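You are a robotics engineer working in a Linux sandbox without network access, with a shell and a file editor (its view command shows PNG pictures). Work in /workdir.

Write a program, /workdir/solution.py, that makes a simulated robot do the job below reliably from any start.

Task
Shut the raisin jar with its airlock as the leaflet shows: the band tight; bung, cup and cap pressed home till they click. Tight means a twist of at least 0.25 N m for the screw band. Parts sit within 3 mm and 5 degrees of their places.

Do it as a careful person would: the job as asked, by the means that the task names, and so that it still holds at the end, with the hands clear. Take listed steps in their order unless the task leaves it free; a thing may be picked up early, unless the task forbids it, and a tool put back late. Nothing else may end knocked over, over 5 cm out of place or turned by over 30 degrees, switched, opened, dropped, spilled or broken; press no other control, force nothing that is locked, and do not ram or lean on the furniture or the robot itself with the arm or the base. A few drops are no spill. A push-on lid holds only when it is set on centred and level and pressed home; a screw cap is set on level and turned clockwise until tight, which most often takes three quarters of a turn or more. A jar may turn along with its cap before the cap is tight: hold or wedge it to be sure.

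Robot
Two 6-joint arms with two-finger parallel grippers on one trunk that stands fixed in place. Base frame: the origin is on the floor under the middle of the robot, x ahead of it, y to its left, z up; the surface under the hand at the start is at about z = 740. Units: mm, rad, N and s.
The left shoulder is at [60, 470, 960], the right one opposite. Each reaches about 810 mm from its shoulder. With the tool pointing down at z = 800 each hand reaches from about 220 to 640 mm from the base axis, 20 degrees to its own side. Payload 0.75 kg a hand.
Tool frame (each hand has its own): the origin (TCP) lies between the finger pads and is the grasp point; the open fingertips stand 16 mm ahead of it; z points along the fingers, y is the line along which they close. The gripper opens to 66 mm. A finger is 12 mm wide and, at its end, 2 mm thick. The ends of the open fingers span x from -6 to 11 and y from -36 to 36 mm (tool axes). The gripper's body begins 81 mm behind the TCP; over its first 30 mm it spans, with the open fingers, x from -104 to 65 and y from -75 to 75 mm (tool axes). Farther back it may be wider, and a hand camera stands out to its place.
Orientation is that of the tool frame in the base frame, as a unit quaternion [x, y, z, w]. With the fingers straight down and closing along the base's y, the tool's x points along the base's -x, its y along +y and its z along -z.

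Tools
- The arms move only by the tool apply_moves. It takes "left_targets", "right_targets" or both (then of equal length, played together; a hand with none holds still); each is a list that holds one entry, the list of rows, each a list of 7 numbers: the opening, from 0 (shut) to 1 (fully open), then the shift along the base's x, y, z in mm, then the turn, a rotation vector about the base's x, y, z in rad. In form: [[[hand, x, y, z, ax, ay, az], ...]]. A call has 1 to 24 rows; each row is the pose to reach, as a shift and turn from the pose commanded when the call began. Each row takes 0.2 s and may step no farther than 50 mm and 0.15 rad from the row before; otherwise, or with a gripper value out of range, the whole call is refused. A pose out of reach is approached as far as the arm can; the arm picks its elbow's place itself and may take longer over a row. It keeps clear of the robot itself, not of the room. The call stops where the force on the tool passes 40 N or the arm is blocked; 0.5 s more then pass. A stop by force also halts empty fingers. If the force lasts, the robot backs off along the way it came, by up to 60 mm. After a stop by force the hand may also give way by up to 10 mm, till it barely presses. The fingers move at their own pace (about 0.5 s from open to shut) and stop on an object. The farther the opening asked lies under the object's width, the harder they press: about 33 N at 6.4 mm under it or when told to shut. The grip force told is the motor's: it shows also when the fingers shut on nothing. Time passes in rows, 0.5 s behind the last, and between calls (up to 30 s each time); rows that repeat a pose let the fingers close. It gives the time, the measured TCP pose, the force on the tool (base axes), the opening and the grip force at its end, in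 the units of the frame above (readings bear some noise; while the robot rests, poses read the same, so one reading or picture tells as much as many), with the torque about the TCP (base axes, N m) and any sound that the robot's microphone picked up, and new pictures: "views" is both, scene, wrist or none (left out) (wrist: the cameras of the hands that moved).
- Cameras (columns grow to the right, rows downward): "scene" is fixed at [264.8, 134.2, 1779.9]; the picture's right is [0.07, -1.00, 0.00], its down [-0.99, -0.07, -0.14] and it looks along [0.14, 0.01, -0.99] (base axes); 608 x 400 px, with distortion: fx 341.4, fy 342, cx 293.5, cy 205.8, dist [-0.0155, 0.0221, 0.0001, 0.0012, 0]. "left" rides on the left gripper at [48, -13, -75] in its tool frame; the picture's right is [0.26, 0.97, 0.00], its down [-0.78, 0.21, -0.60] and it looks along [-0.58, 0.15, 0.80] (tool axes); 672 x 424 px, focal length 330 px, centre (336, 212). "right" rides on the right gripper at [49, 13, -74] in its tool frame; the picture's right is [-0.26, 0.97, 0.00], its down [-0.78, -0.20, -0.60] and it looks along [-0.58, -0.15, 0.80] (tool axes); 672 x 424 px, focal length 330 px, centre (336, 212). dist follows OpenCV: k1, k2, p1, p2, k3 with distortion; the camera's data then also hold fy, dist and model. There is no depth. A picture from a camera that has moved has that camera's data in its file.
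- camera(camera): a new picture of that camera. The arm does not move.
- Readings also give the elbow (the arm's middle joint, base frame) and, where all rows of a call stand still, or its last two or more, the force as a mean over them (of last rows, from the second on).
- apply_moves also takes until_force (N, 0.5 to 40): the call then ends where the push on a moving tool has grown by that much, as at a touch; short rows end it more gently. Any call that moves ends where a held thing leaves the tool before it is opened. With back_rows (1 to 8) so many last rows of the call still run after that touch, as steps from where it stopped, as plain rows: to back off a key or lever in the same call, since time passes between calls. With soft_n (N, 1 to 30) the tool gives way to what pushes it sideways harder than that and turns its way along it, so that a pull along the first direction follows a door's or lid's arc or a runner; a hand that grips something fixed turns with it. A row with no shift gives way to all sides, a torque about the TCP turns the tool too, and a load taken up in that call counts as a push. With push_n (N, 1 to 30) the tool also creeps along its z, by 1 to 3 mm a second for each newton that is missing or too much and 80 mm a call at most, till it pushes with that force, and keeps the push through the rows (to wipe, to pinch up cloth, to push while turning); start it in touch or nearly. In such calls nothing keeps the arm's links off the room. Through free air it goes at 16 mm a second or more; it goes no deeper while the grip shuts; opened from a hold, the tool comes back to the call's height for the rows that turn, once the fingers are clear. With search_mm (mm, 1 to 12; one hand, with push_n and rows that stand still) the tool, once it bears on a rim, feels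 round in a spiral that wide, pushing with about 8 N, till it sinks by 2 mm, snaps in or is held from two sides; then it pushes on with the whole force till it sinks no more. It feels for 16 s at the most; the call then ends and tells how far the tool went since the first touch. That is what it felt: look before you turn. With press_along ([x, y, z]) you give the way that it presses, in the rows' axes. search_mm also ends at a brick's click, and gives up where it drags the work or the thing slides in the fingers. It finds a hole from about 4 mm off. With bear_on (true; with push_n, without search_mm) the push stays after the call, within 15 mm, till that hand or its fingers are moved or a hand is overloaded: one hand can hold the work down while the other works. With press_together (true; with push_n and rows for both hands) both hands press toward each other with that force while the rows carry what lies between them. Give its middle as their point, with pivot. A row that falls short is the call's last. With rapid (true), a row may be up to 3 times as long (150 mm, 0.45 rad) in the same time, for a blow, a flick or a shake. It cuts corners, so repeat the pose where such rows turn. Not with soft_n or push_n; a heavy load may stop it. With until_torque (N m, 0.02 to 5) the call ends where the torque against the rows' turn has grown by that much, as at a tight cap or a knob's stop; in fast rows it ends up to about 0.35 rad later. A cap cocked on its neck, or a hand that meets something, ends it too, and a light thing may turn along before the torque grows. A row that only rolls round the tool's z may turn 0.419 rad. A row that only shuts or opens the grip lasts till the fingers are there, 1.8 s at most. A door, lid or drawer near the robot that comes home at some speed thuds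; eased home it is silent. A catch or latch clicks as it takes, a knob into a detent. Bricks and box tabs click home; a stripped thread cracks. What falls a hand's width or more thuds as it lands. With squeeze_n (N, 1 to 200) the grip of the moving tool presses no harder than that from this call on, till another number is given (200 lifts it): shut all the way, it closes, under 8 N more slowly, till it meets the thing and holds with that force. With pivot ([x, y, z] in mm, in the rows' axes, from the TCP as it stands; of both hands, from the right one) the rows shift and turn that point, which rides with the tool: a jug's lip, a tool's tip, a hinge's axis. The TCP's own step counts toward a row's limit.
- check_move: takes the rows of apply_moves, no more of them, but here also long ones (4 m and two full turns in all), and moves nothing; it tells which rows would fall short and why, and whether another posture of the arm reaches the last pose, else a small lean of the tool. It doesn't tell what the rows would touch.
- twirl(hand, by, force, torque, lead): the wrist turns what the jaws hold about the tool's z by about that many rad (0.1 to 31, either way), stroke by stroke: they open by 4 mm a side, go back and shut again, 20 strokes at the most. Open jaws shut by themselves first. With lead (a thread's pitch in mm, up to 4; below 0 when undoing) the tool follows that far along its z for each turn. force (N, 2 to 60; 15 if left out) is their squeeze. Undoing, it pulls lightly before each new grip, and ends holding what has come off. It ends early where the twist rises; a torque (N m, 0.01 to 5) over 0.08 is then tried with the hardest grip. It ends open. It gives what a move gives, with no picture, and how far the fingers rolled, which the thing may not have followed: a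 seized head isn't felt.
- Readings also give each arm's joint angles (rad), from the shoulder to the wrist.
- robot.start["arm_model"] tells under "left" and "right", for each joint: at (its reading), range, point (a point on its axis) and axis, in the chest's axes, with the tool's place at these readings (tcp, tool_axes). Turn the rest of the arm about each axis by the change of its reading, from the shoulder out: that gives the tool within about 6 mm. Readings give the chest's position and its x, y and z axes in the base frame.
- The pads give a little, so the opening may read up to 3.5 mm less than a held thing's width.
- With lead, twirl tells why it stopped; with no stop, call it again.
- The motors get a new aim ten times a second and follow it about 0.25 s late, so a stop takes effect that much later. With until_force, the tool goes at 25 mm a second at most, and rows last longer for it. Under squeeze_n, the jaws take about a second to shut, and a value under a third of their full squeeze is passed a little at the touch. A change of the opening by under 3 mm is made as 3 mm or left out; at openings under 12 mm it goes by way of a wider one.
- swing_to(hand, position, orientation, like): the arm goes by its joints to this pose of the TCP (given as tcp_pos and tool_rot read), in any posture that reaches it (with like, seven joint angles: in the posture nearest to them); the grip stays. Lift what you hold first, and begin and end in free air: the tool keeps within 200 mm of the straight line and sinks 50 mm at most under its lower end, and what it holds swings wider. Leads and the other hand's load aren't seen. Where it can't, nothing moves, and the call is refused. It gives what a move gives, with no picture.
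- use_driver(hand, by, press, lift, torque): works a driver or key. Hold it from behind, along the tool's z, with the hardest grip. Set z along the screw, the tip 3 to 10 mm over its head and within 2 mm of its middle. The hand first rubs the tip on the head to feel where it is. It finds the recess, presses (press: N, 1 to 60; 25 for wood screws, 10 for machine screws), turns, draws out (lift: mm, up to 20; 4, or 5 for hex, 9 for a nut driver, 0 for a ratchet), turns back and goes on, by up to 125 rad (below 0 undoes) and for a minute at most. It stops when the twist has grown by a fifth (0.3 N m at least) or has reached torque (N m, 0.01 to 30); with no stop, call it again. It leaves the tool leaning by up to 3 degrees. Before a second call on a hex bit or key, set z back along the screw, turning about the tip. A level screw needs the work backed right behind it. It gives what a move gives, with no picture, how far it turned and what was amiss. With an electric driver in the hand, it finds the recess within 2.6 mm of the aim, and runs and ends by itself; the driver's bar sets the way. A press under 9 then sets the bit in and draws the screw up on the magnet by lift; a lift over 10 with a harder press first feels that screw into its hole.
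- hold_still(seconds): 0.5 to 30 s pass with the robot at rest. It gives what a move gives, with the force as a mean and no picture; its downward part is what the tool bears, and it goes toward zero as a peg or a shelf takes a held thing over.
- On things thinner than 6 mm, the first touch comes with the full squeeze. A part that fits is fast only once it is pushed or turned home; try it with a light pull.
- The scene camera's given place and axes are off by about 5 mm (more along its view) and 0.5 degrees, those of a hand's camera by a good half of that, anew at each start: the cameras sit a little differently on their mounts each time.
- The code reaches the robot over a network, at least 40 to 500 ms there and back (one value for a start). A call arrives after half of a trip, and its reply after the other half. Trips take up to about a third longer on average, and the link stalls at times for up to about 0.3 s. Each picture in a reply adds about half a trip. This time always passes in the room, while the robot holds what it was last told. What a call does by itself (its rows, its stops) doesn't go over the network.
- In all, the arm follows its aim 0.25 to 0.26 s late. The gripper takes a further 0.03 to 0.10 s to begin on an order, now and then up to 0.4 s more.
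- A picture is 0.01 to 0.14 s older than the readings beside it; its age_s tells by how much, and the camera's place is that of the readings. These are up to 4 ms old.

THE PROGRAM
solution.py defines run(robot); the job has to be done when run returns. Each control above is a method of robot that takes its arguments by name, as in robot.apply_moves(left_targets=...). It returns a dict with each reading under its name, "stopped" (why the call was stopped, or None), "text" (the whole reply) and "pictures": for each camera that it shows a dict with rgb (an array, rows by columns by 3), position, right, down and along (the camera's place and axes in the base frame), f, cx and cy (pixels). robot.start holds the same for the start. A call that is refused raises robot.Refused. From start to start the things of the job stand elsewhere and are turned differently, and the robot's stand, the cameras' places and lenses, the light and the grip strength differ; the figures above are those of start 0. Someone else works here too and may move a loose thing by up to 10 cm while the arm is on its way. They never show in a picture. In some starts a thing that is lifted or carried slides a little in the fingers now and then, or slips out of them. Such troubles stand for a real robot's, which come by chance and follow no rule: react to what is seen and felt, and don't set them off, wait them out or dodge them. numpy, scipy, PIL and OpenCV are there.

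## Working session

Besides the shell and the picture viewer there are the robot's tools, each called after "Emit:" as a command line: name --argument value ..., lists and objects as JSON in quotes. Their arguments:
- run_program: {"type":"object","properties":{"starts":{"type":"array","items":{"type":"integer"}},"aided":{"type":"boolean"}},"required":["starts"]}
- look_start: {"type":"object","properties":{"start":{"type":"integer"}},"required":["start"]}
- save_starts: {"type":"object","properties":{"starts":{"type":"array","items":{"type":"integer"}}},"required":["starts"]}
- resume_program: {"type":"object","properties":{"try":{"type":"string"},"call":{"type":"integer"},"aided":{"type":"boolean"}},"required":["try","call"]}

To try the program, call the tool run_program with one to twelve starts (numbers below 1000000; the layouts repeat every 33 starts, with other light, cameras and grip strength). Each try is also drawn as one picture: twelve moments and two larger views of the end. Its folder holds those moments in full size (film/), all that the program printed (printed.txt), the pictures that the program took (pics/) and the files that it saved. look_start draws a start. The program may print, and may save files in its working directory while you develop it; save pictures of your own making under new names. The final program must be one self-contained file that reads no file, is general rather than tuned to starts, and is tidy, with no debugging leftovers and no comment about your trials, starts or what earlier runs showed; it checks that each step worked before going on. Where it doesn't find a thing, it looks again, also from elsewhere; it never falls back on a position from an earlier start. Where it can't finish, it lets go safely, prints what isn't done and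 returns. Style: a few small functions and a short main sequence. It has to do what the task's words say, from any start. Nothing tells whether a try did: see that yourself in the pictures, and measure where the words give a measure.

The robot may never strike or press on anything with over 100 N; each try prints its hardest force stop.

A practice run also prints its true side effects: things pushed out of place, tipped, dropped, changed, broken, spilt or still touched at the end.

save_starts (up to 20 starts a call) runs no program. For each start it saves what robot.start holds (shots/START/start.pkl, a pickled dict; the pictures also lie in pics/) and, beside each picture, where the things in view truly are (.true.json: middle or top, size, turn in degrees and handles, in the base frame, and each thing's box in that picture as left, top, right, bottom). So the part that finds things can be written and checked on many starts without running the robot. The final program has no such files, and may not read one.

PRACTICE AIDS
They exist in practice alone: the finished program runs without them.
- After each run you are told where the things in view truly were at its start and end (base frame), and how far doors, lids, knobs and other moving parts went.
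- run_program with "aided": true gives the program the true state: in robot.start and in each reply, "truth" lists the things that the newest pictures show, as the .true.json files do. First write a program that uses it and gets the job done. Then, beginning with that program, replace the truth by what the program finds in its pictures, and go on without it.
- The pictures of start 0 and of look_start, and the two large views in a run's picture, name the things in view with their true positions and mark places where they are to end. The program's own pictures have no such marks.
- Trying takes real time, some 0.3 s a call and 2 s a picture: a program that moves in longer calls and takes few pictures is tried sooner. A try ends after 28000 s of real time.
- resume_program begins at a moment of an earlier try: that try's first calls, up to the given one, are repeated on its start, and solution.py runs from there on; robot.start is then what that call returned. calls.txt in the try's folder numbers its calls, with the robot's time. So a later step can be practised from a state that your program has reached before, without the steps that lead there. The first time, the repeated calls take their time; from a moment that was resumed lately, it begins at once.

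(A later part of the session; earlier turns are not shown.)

```bash
cd /workdir; cat src/e_*.py src/f_*.py src/g_*.py src/h_*.py
```

```text
def hidden(P, eye, tubes, pose, grow=-.15):
    """Which points the tubes hide from the eye."""
    z0, dz = (eye - pose.pos) @ pose.axis, (P - eye) @ pose.axis + 1e-9
    a, d = eye - pose.pos - z0 * pose.axis, P - eye - dz[:, None] * pose.axis
    nearest, out = -(d @ a) / ((d * d).sum(1) + 1e-9), np.zeros(len(P), bool)
    radius = lambda t: np.linalg.norm(a + d * t[:, None], axis=1)
    for inner, outer, low, high in tubes:
        t0, t1 = np.sort([(low - grow - z0) / dz, (high + grow - z0) / dz], 0)
        t0, t1 = np.maximum(t0, 0), np.minimum(t1, 1)
        out |= (t0 < t1) & (radius(np.clip(nearest, t0, t1)) < outer + grow) & (np.maximum(radius(t0), radius(t1)) > inner - grow)
    return out


def outline(view, shape, pose, gap=1.6):
    """The points of a round thing's edges that the camera sees, and the edges' directions there."""
    height = (view.eye - pose.pos) @ pose.axis
    near = view.eye - pose.pos - height * pose.axis
    distance, near = np.linalg.norm(near), unit(near)
    across, P, T = np.cross(pose.axis, near), [], []

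    def add(r, z, a, upright=False):
        r, z, a = (v[:, None] for v in np.broadcast_arrays(r, z, a))
        P.append(pose.pos + z * pose.axis + r * (np.cos(a) * near + np.sin(a) * across))
        T.append(pose.axis + 0 * a if upright else np.cos(a) * across - np.sin(a) * near)

    for r, z, span in shape.rings + [(r, z, np.pi) for ri, ro, lo, hi in shape.tubes for r, z in ((ro, hi), (ro, lo), (ri, hi if height > lo else lo))]:
        add(r, z, np.linspace(-span, span, int(2 * span * r / gap), endpoint=False))
    for r, lo, hi in [tube[1:] for tube in shape.tubes] + [(*dome[0], dome[1][1]) for dome in shape.domes]:
        for side in (1, -1) if distance > 1.2 * r else ():
            add(r, np.arange(lo + gap, hi - gap / 2, 1.5 * gap), side * np.arccos(r / distance), True)
    for dome in map(np.array, shape.domes):
        a = np.linspace(-np.pi, np.pi, int(240 / gap))
        i = ((dome[:, :1] - distance * np.cos(a)) / (height - dome[:, 1:])).argmax(0)
        add(*dome[i[i > 0]].T, a[i > 0])
    P, T = np.vstack(P), np.vstack(T)
    keep = ~hidden(P, view.eye, shape.tubes, pose) & (view.at(view.open, view.project(P)) > 0)
    for tubes, other in view.solids:
        keep &= ~hidden(P, view.eye, tubes, other, 1.)
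    return P[keep], T[keep]


def normals(view, P, T):
    u = view.project(P)
    return u, unit(view.project(P + .05 * T) - u) @ [[0, 1], [-1, 0]]


def lattice(steps, spread):
    """The points of a lattice with these steps (rows) that lie within twice the spread (rows), and how far out each lies."""
    n = (2 * np.linalg.norm(spread @ np.linalg.inv(steps), axis=0)).astype(int)
    points = np.stack(np.meshgrid(*(np.arange(-k, k + 1) for k in n)), -1).reshape(-1, 3) @ steps
    out = ((points @ np.linalg.inv(spread)) ** 2).sum(1) / 4
    return points[out <= 1], out[out <= 1]


def search(view, P, T, guess, shifts, tilts):
    """The few poses near the guess that lay its edge points best on the picture's edges."""
    n, middle = normals(view, P, T)[1], P.mean(0)
    maps, (rows, columns) = view.edge_maps.ravel(), view.open.shape
    way = np.rint(np.arctan2(n[:, 1], n[:, 0]) * 12 / np.pi).astype(np.int32) % 12
    step = 2 * np.linalg.norm(middle - view.eye) / view.f
    shifts, far = lattice(np.diag([step, step, 4 * step]) @ between(UP, unit(view.eye - middle)).T, shifts)
    tilts, steep = lattice(np.diag([.035, .035, 9]) @ between(UP, guess.axis).T, tilts)
    moved, scores = np.float32(shifts @ view.axes.T).T[..., None], []
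    for tilt, cost in zip(tilts, steep):
        x, y, z = np.float32((middle + (P - middle) @ turn(tilt).T - view.eye) @ view.axes.T).T[:, None] + moved
        u, v = (np.clip(w * view.f / z + float(mid + .5), 0, size - 1).astype(np.int32) for w, mid, size in zip((x, y), view.mid, (columns, rows)))
        scores.append(maps[(way * rows + v) * columns + u].mean(1) - .015 * (far + cost))
    scores, poses = np.array(scores), []
    while len(poses) < 6 and scores.max() > 0:
        i, j = np.unravel_index(scores.argmax(), scores.shape)
        poses.append(Pose(middle + shifts[j] + turn(tilts[i]) @ (guess.pos - middle), turn(tilts[i]) @ guess.axis))
        scores[np.ix_(np.linalg.norm(tilts - tilts[i], axis=1) < .055, np.linalg.norm(shifts - shifts[j], axis=1) < 3.5)] = 0
    return poses


def nearest_edge(view, u, n, reach):
    """How far along each normal the nearest clear edge lies, and how clear it is."""
    along = np.arange(-2 * reach - 1, 2 * reach + 1.1, .5)
    at = np.float32(u[:, None] + n[:, None] * along[:, None])
    colours = cv2.remap(view.log, at[..., 0], at[..., 1], cv2.INTER_LINEAR, borderMode=cv2.BORDER_REPLICATE)
    e, along = np.linalg.norm(colours[:, 2:] - colours[:, :-2], axis=2), along[2:-2]
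    a, b, c = e[:, :-2], e[:, 1:-1], e[:, 2:]
    i = (((b >= a) & (b >= c)) * b / (b + .05) * np.exp(-.5 * (along / reach) ** 2)).argmax(1)
    a, b, c = (v[np.arange(len(u)), i] for v in (a, b, c))
    return along[i] + .25 * np.clip((a - c) / (a - 2 * b + c - 1e-9), -1, 1), b * b / (b * b + .03 ** 2)


def refine(view, edges, pose, guess, lever, prior):
    """Draw the edges onto the picture's. The pose's quality is the share that fits, less what it strays from the guess."""
    for window in (3, 2.5, 2, 2, 1.5, 1.5, 1.2, 1.2):
        P, T = edges(pose)
        if len(P) < 15:
            return guess._replace(quality=0.)
        (u, n), middle = normals(view, P, T), pose.pos + lever * pose.axis
        d, clear = nearest_edge(view, u, n, window)
        moves = [*np.eye(3), *(np.cross(e, P - middle) for e in np.eye(3))]
        J = np.array([((view.project(P + 1e-3 * m) - u) * n).sum(1) * 1e3 for m in moves]).T
        back, x = np.r_[guess.pos + lever * guess.axis - middle, np.cross(pose.axis, guess.axis)], np.zeros(6)
        for _ in range(4):
            w = clear * view.at(view.open, u) / (1 + ((d - J @ x) * 2.5 / window) ** 2) ** 2
            x = np.linalg.solve(J.T @ (J * w[:, None]) + prior, J.T @ (w * d) + prior @ back)
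        axis = turn(x[3:]) @ pose.axis
        pose = Pose(middle + x[:3] - lever * axis, axis, (w.sum() - .15 * back @ prior @ back) / max(len(P), 55))
    return pose


def align(view, edges, guess, off, lean, frame=np.eye(3)):
    """Fit a thing's edges(pose) to the picture. The guess is good to `off` mm along and `lean` rad about the frame's axes."""
    P, T = edges(guess)
    if len(P) < 15:
        return guess._replace(quality=0.)
    shifts, tilts = (frame * off).T, (frame * lean).T
    prior = 7 * np.linalg.inv(block_diag(shifts.T @ shifts, tilts.T @ tilts))
    starts = search(view, P[::len(P) // 130 + 1], T[::len(P) // 130 + 1], guess, shifts, tilts)
    lever = (P.mean(0) - guess.pos) @ guess.axis
    return max((refine(view, edges, pose, guess, lever, prior) for pose in starts + [guess]), key=lambda pose: pose.quality)


def fit(view, shape, guess, off, lean, frame=np.eye(3)):
    return align(view, lambda pose: outline(view, shape, pose), guess, off, lean, frame)


def fit_wider(view, shape, guess, bounds, enough, frame=np.eye(3)):
    """Fit within ever wider bounds (off, lean) till the fit is good enough."""
    best = fit(view, shape, guess, *bounds[0], frame)
    for off, lean in bounds[1:]:
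        if best.quality < enough and (pose := fit(view, shape, guess, off, lean, frame)).quality > best.quality + .03:
            best = pose
    return best


FINGER = np.array([[7.5, 0, 16], [-2.2, 0, 16], [7.5, 2.6, 16], [-28.9, 7.3, -60], [23.3, 34.2, -60], [23.3, 7.3, -60], [-28.9, 34.2, -60]])


class Hand(Arm):
    """An arm with its camera. In its readings the true vertical lies along `up`, and the table's places lie off by `offset`."""

    def __init__(self, robot, side):
        super().__init__(robot, side)
        view = View(robot.start['pictures'][side])
        self.mount = self.rot.T @ (view.eye - self.pos), view.axes @ self.rot
        self.askew, self.plumb, self.offset, self.held = np.zeros(3), UP, np.zeros(3), None
        self.rest = np.array([300., -560 * self.mirror, 1040]), tool_rot(-.3 * self.mirror, .3)

    def up_at(self, p):
        return rz(bearing(self.side, p)) @ self.plumb

    @property
    def up(self):
        return self.up_at(self.pos)

    def learn(self, axis):
        """Take note of the vertical from the axis of a thing that stands upright."""
        self.plumb = unit(.8 * rz(-bearing(self.side, self.pos)) @ axis + .2 * self.plumb)

    def expect(self, pose, along):
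        """How a thing on the table will show in the readings, when the hand is by the point so far along its axis."""
        axis = between(UP, self.up_at(pose.pos)) @ pose.axis
        return Pose(pose.pos + self.offset + along * (pose.axis - axis), axis)

    def fingers(self):
        return [((FINGER + [0, self.width / 2, 0]) * [1, s, 1]) @ self.rot.T + self.pos for s in (1, -1)]

    def look(self, fingers=False):
        view = View(self.robot.camera(camera=self.side)['pictures'][self.side])
        self.rot = view.axes.T @ self.mount[1]
        self.pos = view.eye - self.rot @ self.mount[0]
        view.eye = view.eye + self.rot @ self.askew
        for finger in [] if fingers else self.fingers():
            view.cover(finger)
        return view

    def calibrate(self):
        """See from the fingers' edges how far the camera sits off its given place."""
        view = self.look(fingers=True)
        lines = [(f[a], f[b], t) for f in self.fingers() for a, b, ts in (
            (0, 1, np.linspace(.2, .8, 10)), (1, 3, np.linspace(.03, .675, 30)), (2, 4, np.linspace(.025, .3, 20))) for t in ts]
        P, T = np.array([a + (b - a) * t for a, b, t in lines]), unit([b - a for a, b, t in lines])
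        found = align(view, lambda pose: (P + pose.pos - self.pos, T), Pose(self.pos), 6, 1e-5)
        if found.quality > .4:
            self.askew = self.askew + self.rot.T @ (self.pos - found.pos)
        return found.quality > .4

    def local(self, pose):
        return pose._replace(pos=self.rot.T @ (pose.pos - self.pos), axis=self.rot.T @ pose.axis)

    def world(self, pose):
        return pose._replace(pos=self.pos + self.rot @ pose.pos, axis=self.rot @ pose.axis)


def box(x0, x1, y0, y1, z0, z1):
    axes = [np.linspace(a, b, int((b - a) / 16) + 2) for a, b in ((x0, x1), (y0, y1), (z0, z1))]
    P = np.stack(np.meshgrid(*axes), -1).reshape(-1, 3)
    return P[((P == P.min(0)) | (P == P.max(0))).any(1)]


BODY = np.vstack([box(-35, 35, -75, 75, -125, -76), box(-104, -35, -35, 35, -125, -80),
                  box(35, 70, -36, 36, -125, -68), box(-40, 40, -40, 40, -240, -125)])
FINGER_HULL = np.array([(x, y, z) for z, back, front, out in (
    (16, -2, 8, 2.6), (8, -5, 9, 6), (0, -8, 11, 9.3), (-10, -11, 13, 13.5), (-21, -15, 16, 18),
    (-41, -23, 34, 30), (-58, -25, 34, 36), (-76, -25, 34, 42)) for x in (back, (back + front) / 2, front) for y in (0, out)])


def reachable(side, p, R):
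    q = ik(side, p, R)
    return q[2] > .36 and q[1] < 1.4 and abs(q[3]) < 1.45 and .2 < abs(q[4]) < 1.75 and abs(q[5]) < 2.9


def clearance(side, p, R, width, posts):
    """The least gap between the arm and the upright posts (x, y, radius, top), the table, or a leaflet leaning behind."""
    q = ik(side, p, R)
    elbow, wrist = SHOULDER[side] + UPPER * (rz(q[0]) @ ry(q[1]))[:, 2], p - HAND * R[:, 2]
    finger, body = FINGER_HULL + [0, width / 2, 0], BODY @ R.T + p
    P = np.vstack([finger @ R.T + p, (finger * [1, -1, 1]) @ R.T + p, body, np.linspace(wrist, elbow, 12)])
    aside = np.hypot(P[:, :1] - posts[:, 0], P[:, 1:2] - posts[:, 1]) - posts[:, 2]
    gaps = np.maximum(aside, P[:, 2:] - posts[:, 3]).min(1)
    gaps[-12:] -= 45
    behind = max(580, p[0] + 25) + .72 * (body[:, 2] - TABLE) - body[:, 0]
    return min(gaps.min(), body[:, 2].min() - TABLE, behind.min() + 10)


def pose_cost(side, p, R, width, posts, above=30):
    """How awkward this tool pose is; infinite where it or the way down to it is out of reach or blocked."""
    if not (reachable(side, p, R) and reachable(side, p + UP * above, R)):
        return np.inf
    gap, q = clearance(side, p, R, width, posts), ik(side, p, R)
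    return max(0, 16 - gap) ** 2 * .05 + .3 * abs(q[5]) + .5 * abs(q[3]) + 3 * max(0, .6 - q[2]) + 20 * max(0, q[1] - 1.25) if gap > 3 else np.inf


def raised(side, p, R, z=0., most=1.3):
    """The pose over p at height z or more, leaning outward as far as the arm's reach asks."""
    p, across = np.r_[p[:2], max(z, p[2])], rz(bearing(side, p))[:, 1]
    for lean in np.arange(0, most, .05):
        q = ik(side, p, turn(-lean * across) @ R)
        if q[2] > .4 and q[1] < 1.39:
            return p, turn(-lean * across) @ R
    return p, R


def sweep(side, a, b):
    """Poses from a to b with the joints turning evenly."""
    qa, qb = ik(side, *a), ik(side, *b)
    n = int(np.max(abs(qb - qa) / [.06, .06, .1, .13, .13, .13])) + 1
    return [fk(side, q) for q in np.linspace(qa, qb, n + 1)]


def travel(hand, p, R, posts):
    """Go to a pose by the lowest way that passes well over everything. Only a swing gets the wrist bent the other way."""
    for z in np.arange(TABLE + 70, 1100, 25):
        path = sweep(hand.side, raised(hand.side, *hand.aim, z), raised(hand.side, p, R, z))
        if all(clearance(hand.side, *pose, JAWS, posts) > 55 for pose in path):
            break
    if hand.adrift:
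        hand.follow(path[:1])
        hand.swing(*path[0])
    joints = np.array([ik(hand.side, *pose) for pose in path])
    if joints[0, 4] * joints[-1, 4] < 0:
        i = np.argmax(abs(joints[:, 4]) < .3)
        hand.follow(path[:i + 1])
        hand.swing(*fk(hand.side, np.r_[joints[i, :4], .22 * np.sign(joints[-1, 4]), joints[i, 5]]))
        path = sweep(hand.side, hand.aim, path[-1])
    hand.follow(path + [(p + UP * 15, R)])


def middle(name):
    """How far along its axis a thing's middle lies."""
    return dict(cup=52, jar=100).get(name, PARTS[name].height / 2)


def centre(name, pose):
    return np.r_[(pose.pos + middle(name) * pose.axis)[:2], TABLE]


def tilt_of(axis):
    return np.arctan2(np.hypot(*axis[:2]), axis[2])


def heading_of(axis):
    return np.arctan2(axis[1], axis[0])


def touching(name, place, tilt, heading):
    """The pose of a part that touches the table, its middle over this place."""
    axis = rz(heading) @ ry(tilt) @ UP
    low = min([0] + [z * np.cos(tilt) - r * np.sin(tilt) for _, r, *ends in PARTS[name].tubes for z in ends])
    return Pose(place - middle(name) * axis * [1, 1, 0] - low * UP, axis)


def resting(name, place, axis):
    """The pose in which a part comes to rest that is let go with its axis so."""
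    return touching(name, place, min(np.radians(RESTS[name]), key=lambda tilt: abs(tilt - tilt_of(axis))), heading_of(axis))


def fallen(name, pose):
    return name != 'cup' and pose.axis[2] < .9


def top_of(mounted):
    """The height of the jar with these parts on it."""
    return max([118] + [PARTS[n].seat + PARTS[n].tubes[-1][3] for n in mounted])


def distance(side, places):
    return np.linalg.norm((places - SHOULDER[side])[..., :2], axis=-1)


def from_line(places, a, b):
    """How far places lie from the stretch between a and b."""
    t = np.clip(((places - a) * (b - a)).sum(-1) / (((b - a) ** 2).sum(-1) + 1e-9), 0, 1)
    return np.linalg.norm(places - a - t[..., None] * (b - a), axis=-1)


class Bench:
    """What is known of the table: where things lie, what is on the jar, and where the top is bare."""
    PLACES = table_grid((170, 780), (-420, 440), 3)
    CELLS = table_grid((130, 820), (-470, 490), 8)
    TRUNK = [163 - 1e5, 0, 1e5, 835]

    def __init__(self, robot):
        self.robot, self.hands = robot, [Hand(robot, side) for side in SHOULDER]
        self.things, self.mounted, self.site, self.first, self.nudged = {}, [], None, None, False
        self.misses, self.tried, self.doubted, self.upset = {name: [] for name in PARTS}, [], [], set()

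    @property
    def screwer(self):
        return min(self.hands, key=lambda hand: distance(hand.side, self.things['jar'].pos))

    @property
    def clicked(self):
        return any(hand.clicked for hand in self.hands)

    def park(self):
        for hand in self.hands:
            if np.linalg.norm(hand.pos - hand.rest[0]) > 40:
                travel(hand, *hand.rest, self.posts())
                hand.swing(*hand.rest)

    def survey(self):
        """Find everything that is still on the table. What else is seen there is clutter."""
        view = View(self.robot.camera(camera='scene')['pictures']['scene']).tint(table_grid((330, 620), (-200, 330), 6))
        self.first = self.first or view
        changed = cv2.dilate(np.uint8(cv2.blur(abs(view.tints - self.first.tints).max(2), (3, 3)) > .1), np.ones((5, 5)))
        taken = view.at(bare(view.tints) * view.open * (view.edge_maps.max(0) < .62), view.project(self.CELLS)) < .2
        self.free = self.CELLS[~taken]
        for name in self.loose():
            self.stirred = view.at(changed | (view.open == 0), view.project(self.PLACES + UP * 8)) > 0
            self.notice(view, name)
            pose, top = self.things[name], top_of(self.mounted + self.doubted) if name == 'jar' else PARTS[name].height
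            shade = view.eye + (centre(name, pose) + UP * top - view.eye) * (view.eye[2] - TABLE) / (view.eye[2] - TABLE - top)
            taken &= from_line(self.CELLS, centre(name, pose), shade) > PARTS[name].radius + 14
            if name == 'jar':
                view.cover(pose.pos + np.vstack([circle(26, 40), circle(28, 130), circle(14, top)]))
        self.clutter = self.CELLS[taken]

    def look(self, hand):
        """A picture from a hand, with its colours set against the bare table's."""
        view = hand.look()
        return view.tint(self.free[~hidden(self.free, view.eye, [(0, 55, 0, 130)], self.things['jar'])])

    def loose(self):
        return [name for name in PARTS if name not in self.mounted]

    def doubt(self, name):
        """A part that is twice not seen on the jar has to be looked for on the table again."""
        self.doubted.append(name)
        if self.doubted.count(name) % 2 == 0:
            self.mounted.remove(name)
            self.upset.add(name)

    def supposing(self, mounted, **places):
        other = copy(self)
        other.things, other.mounted = {**self.things, **{name: Pose(place) for name, place in places.items()}}, mounted
        return other

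    def notice(self, view, name, least=0.):
        """Look for a thing in a picture: rather where it was or something has changed, and not where a close look has missed it twice."""
        known, looks, weights = self.things.get(name), [PARTS[name]], np.ones(len(self.PLACES))
        if known:
            weights = np.where(self.stirred | (np.linalg.norm(self.PLACES - centre(name, known), axis=1) < 25), 1, .5 if self.misses[name] else .2)
            for other in set(self.loose()) - {name}:
                weights[np.linalg.norm(self.PLACES - centre(other, self.things[other]), axis=1) < 18] *= .5
        if len(self.misses[name]) > 1:
            weights *= cKDTree(self.misses[name]).query(self.PLACES, 2)[0][:, 1] > 18
        if name == 'jar':
            lids = [PARTS[lid] for lid in ('weight', 'seal', 'disc', 'band') if lid in self.mounted + self.doubted]
            looks += [looks[0]._replace(colour=lid.colour, gloss=lid.gloss, patches=[(r, z + lid.seat) for r, z in lid.patches]) for lid in lids]
        finds = [spot(view, look, self.PLACES, weights, circle(33, 70) if name == 'jar' else None) for look in looks[-3:]]
        score, place, heading = max(finds, key=lambda find: find[0])
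        if score > least or not known:
            axis = -rz(heading)[:, 0] if name == 'cup' else UP
            if known and known.quality > 1 and np.linalg.norm(place - centre(name, known)) < 25:
                axis, score = known.axis, 2
            self.things[name] = resting(name, place, axis)._replace(quality=score)

    def posts(self, but=None):
        """What stands in the way, as upright posts (x, y, radius, top)."""
        rows, top = [], top_of(self.mounted)
        for name in set(self.loose()) & set(self.things) - {but}:
            pose = self.things[name]
            if name == 'jar':
                tiers = [(0, 41, 98), (0, 31, min(top, 133)), (0, 20, top)]
            else:
                tiers = [(10, 9, 24), (38, 17, 32), (64, 17, 32)] if name == 'cup' else [(middle(name), PARTS[name].radius, PARTS[name].tubes[-1][3])]
            rows += [[*(pose.pos + z * pose.axis)[:2], r, TABLE + h] for z, r, h in tiers]
        if but:
            near = np.linalg.norm(self.clutter - centre(but, self.things[but]), axis=1) < min(PARTS[but].radius + 45, 70)
            rows += [[x, y, 3, TABLE + 18] for x, y, _ in self.clutter[near]]
        return np.array(rows + [self.TRUNK])

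    def room(self, places, ignore=()):
        """How far each place lies from the nearest thing on the table, but for those named."""
        gaps = [np.linalg.norm(places - centre(n, self.things[n]), axis=1) - PARTS[n].radius for n in self.loose() if n not in ignore]
        return np.min(gaps + [cKDTree(self.clutter).query(places)[0]], 0)
```

```bash
cd /workdir; cat src/i_*.py
```

```text
Grip = namedtuple('Grip', 'height width opening release squeeze point floor', defaults=(0, 0, 0, 0, (2, 0, 14), None))
GRIPS = {'jar': Grip(111, 53.3, 66, 66, 200), 'weight': Grip(16, 14.6, 40, 24, 20), 'seal': Grip(4.5, 7.6, 24, 15, 15, (2, -22.5, 14)),
         'disc': Grip(15, 24.9, 46, 40, 20), 'band': Grip(10, 60.2, 66, 66, 200, (0, 0, 14)), 'bung': Grip(16, 22.5, 46, 40, 10),
         'cup': Grip(48, 30, 54, 46, 15, (2, 0, 9), -16), 'bell': Grip(24, 18.5, 40, 26, 15), 'cap': Grip(6, 37, 60, 54, 15),
         'block': Grip(13, 47.5, 66, 60, 20)}
BY_MOUTH, BY_STEM = GRIPS['cup']._replace(height=66), Grip(13, 11, 26, 26, 15, (2.6, 0, 11), -16)
Grasp = namedtuple('Grasp', 'hand grip rot held')
SPINS = np.radians(np.arange(0, 360, 15))


def shape_of(bench, name):
    return jar_shape(bench.mounted) if name == 'jar' else part_shape(name)


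def grip_point(hand, grip):
    return grip.point * np.array([1, -hand.mirror, 1])


def grip_at(hand, grip, pose, R):
    """Where the TCP has to be to grip a part so. Leaning fingers reach farther round a standing part; by a lying one they stay off the table."""
    p = pose.pos + grip.height * pose.axis - R @ grip_point(hand, grip)
    if grip.floor is None:
        lean = R[:, 2] - (R[:, 2] @ pose.axis) * pose.axis
        return p + 7 * lean + 4.5 * np.linalg.norm(lean) * pose.axis
    tips = np.array([(x, y * (grip.opening / 2 + 2.6), 16) for x in (-2.2, 7.5) for y in (-1, 1)]) @ R.T + p
    return p + hand.up * max(0, grip.floor + 3 - ((tips - pose.pos) @ hand.up).min())


def squared(hand, grip, pose):
    """The pose, in the tool's frame, that a part takes when the fingers shut on it."""
    gripped, axis = pose.pos + grip.height * pose.axis, unit(pose.axis * [1, 0, 1])
    gripped[1] = grip_point(hand, grip)[1]
    return Pose(gripped - grip.height * axis, axis)


def hover_at(hand, grip, pose, R):
    """Where the TCP has to be for the camera to have a good view of a part."""
    return pose.pos + (grip.height - 5) * pose.axis - R @ (grip_point(hand, grip) + [-8, 0, 52])


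def tool_turns(name, pose):
    """The grips and turns of the tool that could take a part: (how awkward, grip, turn)."""
    tilts = np.radians([0, 8, 16, 24, 32, 39, 45, 50, 55, -8, -16, -24])
    if fallen(name, pose):
        _, radius, low, high = max(PARTS[name].tubes, key=lambda tube: tube[1])
        grip = Grip((low + high) / 2, 2 * radius - .8, *[min(2 * radius + 18, JAWS)] * 2, 20, (2.6, 0, 11)) if name != 'seal' else GRIPS[name]
        spins = SPINS if pose.axis[2] < -.95 else heading_of(pose.axis) + np.array([0, np.pi])
        return [(abs(tilt), grip._replace(floor=TABLE - pose.pos[2]), tool_rot(spin, tilt)) for tilt in (*tilts, -.55, -.68) for spin in spins]
    if name != 'cup':
        return [(6 * abs(tilt) * (1 + (tilt < 0)), GRIPS[name], tool_rot(spin, tilt)) for tilt in tilts for spin in SPINS]
    heading, turns = heading_of(pose.axis), []
    for R in (tool_rot(heading + flip + skew, tilt) for tilt in tilts for flip in (0, np.pi) for skew in (0, -.26, .26)):
        lean, skew = R[:, 2] @ pose.axis, R[:, 1] @ pose.axis
        for roll in np.arange(-6, 7) * .15:
            awkward, rolled = 4 * abs(lean) + 5 * max(0, lean) + 4 * abs(roll) + 10 * abs(skew), turn(roll * pose.axis) @ R
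            if abs(roll) < .5:
                turns += [(awkward + 30 * roll ** 2 + extra, grip, rolled) for extra, grip in ((0, GRIPS['cup']), (4, BY_MOUTH))]
            if lean > -.15:
                turns.append((awkward + 6, BY_STEM, rolled))
    return turns


def grasps(bench, name):
    """The ways to take a part off the table, the easiest first, and those that have failed later."""
    pose, posts, queue = bench.things[name], bench.posts(name), []
    for awkward, grip, R in tool_turns(name, pose):
        for hand in bench.hands:
            if distance(hand.side, pose.pos + grip.height * pose.axis - (HAND + 10) * R[:, 2]) < 630:
                heappush(queue, (awkward + .008 * distance(hand.side, bench.things['jar'].pos), len(queue), Grasp(hand, grip, R, None)))
    while queue:
        cost, i, (hand, grip, R, held) = heappop(queue)
        if held:
            yield Grasp(hand, grip, R, held)
            continue
        p = grip_at(hand, grip, pose, R)
        cost += pose_cost(hand.side, p, R, grip.opening, posts)
        cost += sum((g.grip == grip) + 2.5 * (np.trace(g.rot.T @ R) > 2.85) for g in bench.tried if g.hand is hand)
        if cost < np.inf and (cost := cost + pose_cost(hand.side, hover_at(hand, grip, pose, R), R, grip.opening, posts, 15) / 2) < np.inf:
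            heappush(queue, (cost, i, Grasp(hand, grip, R, squared(hand, grip, Pose(R.T @ (pose.pos - p), R.T @ pose.axis)))))


def kinds(grasps):
    """The first grasp of each kind: by one hand, with one grip and one lean."""
    seen = set()
    for grasp in grasps:
        kind = grasp.hand.side, grasp.grip, *grasp.held.axis.round(1)
        if kind not in seen:
            seen.add(kind)
            yield grasp


def best_spin(hand, held, R, target, width, posts, above=30):
    """The tool's best turn about the vertical for bringing the held part to the target, or None."""
    turns = [rz(spin) @ R for spin in SPINS]
    costs = [pose_cost(hand.side, target - R @ held.pos, R, width, posts, above) for R in turns]
    return turns[np.argmin(costs)] if min(costs) < np.inf else None


def may_lie(bench, name):
    """The poses in which a part may lie at its known place."""
    known = bench.things[name]
    ways = [(tilt_of(known.axis), heading_of(known.axis))]
    if name == 'cup':
        ways = [(ways[0][0], ways[0][1] + flip + off) for flip in (0, np.pi) for off in (-.2, 0, .2)]
    elif name in bench.upset:
        ways += [(np.radians(tilt), heading) for tilt in RESTS[name] for heading in (SPINS if tilt % 180 else [0])]
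    return [touching(name, centre(name, known), *way) for way in ways]


def sight(bench, hand, name):
    """The part's pose as the hand's camera sees it near its known place."""
    view, known, shape, wide = hand.look(), bench.things[name], shape_of(bench, name), name != 'cup' and PARTS[name].radius > 19
    for off in (13, 13, 6), (22, 22, 11):
        poses = [fit(view, shape, hand.expect(guess, middle(name)), off, [.055 if wide else .03] * 2 + [.06]) for guess in may_lie(bench, name)]
        pose = max(poses, key=lambda pose: pose.quality * len(outline(view, shape, pose)[0]))
        if pose.quality > .3:
            break
    if pose.quality < .22:
        bench.misses[name].append(centre(name, known))
        bench.upset.add(name)
        raise Setback(f'the {name} is not where it seemed to be')
    if pose.axis @ known.axis < .9:
        bench.things[name] = resting(name, centre(name, known), pose.axis)._replace(quality=2)
        raise Setback(f'the {name} lies another way')
    hand.offset += .7 * (pose.pos + middle(name) * (pose.axis - known.axis) - known.pos - hand.offset)
    if wide and not fallen(name, pose):
        hand.learn(pose.axis)
    return pose


def check(hand, name, shape, pose, off):
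    """See a thing again that was seen a moment ago."""
    pose = fit(hand.look(), shape, pose, off, .02)
    if pose.quality < .16:
        raise Setback(f'the {name} is no longer there')
    return pose


def reach_for(bench, hand, name, grip, pose, R, back):
    """Bring the open fingers round the part from so far back, and give its pose as last seen."""
    shape = shape_of(bench, name)
    for _ in range(3):
        hand.settle(grip_at(hand, grip, pose, R) + back, R, 1.2, 2)
        pose = check(hand, name, shape, pose, 4)
        error = grip_at(hand, grip, pose, hand.rot) - hand.pos
        if np.linalg.norm(np.cross(error, unit(back))) < 1.8:
            break
    left = hand.advance(error, 6)
    if left > 2.5 and hand.advance(left * unit(error) + 3 * hand.up, 6) > 2.5:
        raise Setback(f'the fingers met something by the {name}')
    return check(hand, name, shape, pose, 1.5)


def holds(hand, grip):
    return abs(hand.width - grip.width) < 4


def shut_on(hand, name, grip):
    hand.jaws(0, squeeze_n=grip.squeeze)
    if not holds(hand, grip):
        hand.jaws(grip.opening)
        raise Setback(f'the fingers missed the {name}')


def take(bench, name, grasp, pose, R, back):
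    hand, grip = grasp.hand, grasp.grip
    pose = hand.local(reach_for(bench, hand, name, grip, pose, R, back))
    shut_on(hand, name, grip)
    hand.held, hand.grasp = (name, squared(hand, grip, pose)), grasp


def pick(bench, name, grasp):
    """Take hold of a part that is on the table."""
    hand, grip, known = grasp.hand, grasp.grip, bench.things[name]
    hand.jaws(grip.opening)
    expected, R = hand.expect(known, middle(name)), between(UP, hand.up_at(known.pos)) @ grasp.rot
    over, R = raised(hand.side, hover_at(hand, grip, expected, R), R, most=.16)
    travel(hand, over, R, bench.posts())
    hand.settle(over, R, 3, 1)
    pose = sight(bench, hand, name)
    R = between(UP, hand.up) @ grasp.rot
    if grip.floor is not None:
        R = between(between(UP, hand.up) @ known.axis, pose.axis) @ R
    R = raised(hand.side, grip_at(hand, grip, pose, R), R, most=.16)[1]
    bench.tried.append(grasp)
    take(bench, name, grasp, pose, R, hand.up * (24 if name == 'band' else 13) if grip.floor is None else -26 * R[:, 2])


def lower(hand, depth):
    """Go straight down by so much, or till the hand meets something."""
    hand.advance(-hand.up * depth)


def let_go(hand):
    hand.jaws(hand.grasp.grip.release)
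    hand.held = None
    hand.shift(hand.up * 60)


def carry(bench, hand, R, target):
    """Lift the held part and bring it to the target, turned so."""
    name, held = hand.held
    hand.shift(hand.up * 45)
    travel(hand, target - R @ held.pos, R, bench.posts(name))
    hand.settle(target - R @ held.pos, R, 3, 1)
    if not holds(hand, hand.grasp.grip):
        raise Setback(f'the {name} slipped out of the fingers')


def handy_places(bench, name, site):
    """Free places for a part, clear of the jar's way to its site and in easy reach from there, the handiest first."""
    places, side = table_grid((200, 640), (-400, 400), 20), min(SHOULDER, key=lambda side: distance(side, site))
    radius, way = PARTS[name].radius, np.linalg.norm(places - centre(name, bench.things[name]), axis=1)
    room, lane = bench.room(places, [name]) - radius, from_line(places, bench.things['jar'].pos, site) - radius
    cost = way + 4 * np.maximum(distance(side, places) - 550, 0) + 10 * np.maximum(35 - room, 0) + 5 * np.maximum(115 - lane, 0)
    good = (room > 15) & (lane > 75) & (way > 50) & (distance(side, places) > 280)
    return places[good][np.argsort(cost[good])]


def landing(bench, name, grasp, places, tilt):
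    """The first of the places where a part held so can be put down with this tilt: (the tool's turn, the part's position) or None."""
    lean = np.arctan2(grasp.held.axis[0], -grasp.held.axis[2])
    lean, posts = np.copysign(tilt, lean) - lean, bench.posts(name)
    held = Pose(grasp.held.pos + middle(name) * grasp.held.axis)
    for place in places[distance(grasp.hand.side, places) < 580 + 200 * abs(np.sin(lean))][:40 * (-.75 < lean < 1)]:
        pose = touching(name, place, tilt, 0)
        place = pose.pos + middle(name) * pose.axis
        R = best_spin(grasp.hand, held, tool_rot(0, lean), place, grasp.grip.release, posts)
        if R is not None:
            return R, place - middle(name) * R @ grasp.held.axis


def put_down(bench, hand, R, target):
    """Set the held part on the table, with the tool turned so."""
    name, held = hand.held
    pose = Pose(target, R @ held.axis)
    carry(bench, hand, between(UP, hand.up_at(target)) @ R, hand.expect(pose, middle(name)).pos + 25 * hand.up_at(target))
    lower(hand, 50)
    bench.things[name] = resting(name, centre(name, pose), pose.axis)._replace(quality=2)
    let_go(hand)


def slide(bench, name, grasp, place):
    """Move a thing to a place without turning it."""
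    hand, way = grasp.hand, place - bench.things[name].pos
    pick(bench, name, grasp)
    for by in hand.up * 38, between(UP, hand.up) @ way, hand.up * -15:
        hand.shift(by, 8)
    lower(hand, 50)
    bench.things[name] = Pose(place)
    let_go(hand)


def hold_for(bench, name, place, holds):
    """The first of these grasps by which a thing can be slid to the place, or None."""
    return next((g for g in holds if pose_cost(g.hand.side, place - g.rot @ g.held.pos, g.rot, JAWS, bench.posts(name)) < np.inf), None)


def make_way(bench, name, site):
    """Move what keeps the hands from a part. The block may only go a little way, and only once."""
    for other in set(bench.loose()) - {name, 'jar', 'block'}:
        if any(grasps(bench.supposing(bench.mounted, **{other: np.zeros(3)}), name)) and any(grasps(bench, other)):
            return set_aside(bench, other, site)
    places, holds = bench.things['block'].pos + circle(38, n=8), list(kinds(grasps(bench, 'block')))
    for place in [] if bench.nudged else places[bench.room(places, ['block']) > 32]:
        if (grasp := hold_for(bench, 'block', place, holds)) and any(grasps(bench.supposing(bench.mounted, block=place), name)):
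            slide(bench, 'block', grasp, place)
            bench.nudged = True
            return
    raise Setback(f'the {name} cannot be reached')


def set_aside(bench, name, site):
    """Move a part to a handy place. One that has fallen over is turned upright, or as far that way as can be in one go."""
    places, holds, tilts = handy_places(bench, name, site), grasps(bench, name), [tilt_of(bench.things[name].axis)]
    if not any(grasps(bench, name)):
        return make_way(bench, name, site)
    if fallen(name, bench.things[name]):
        tilts = [tilt for tilt in (0, .25, .5, .8, 1.05, 1.3, 1.57) if tilt < tilts[0] - .8] + tilts
        holds = sorted(holds, key=lambda grasp: grasp.held.axis[0] < 0)
    for tilt in tilts:
        for grasp in kinds(holds):
            if way := landing(bench, name, grasp, places, tilt):
                pick(bench, name, grasp)
                return put_down(bench, grasp.hand, *way)
    raise Setback(f'there is no place for the {name}')
```

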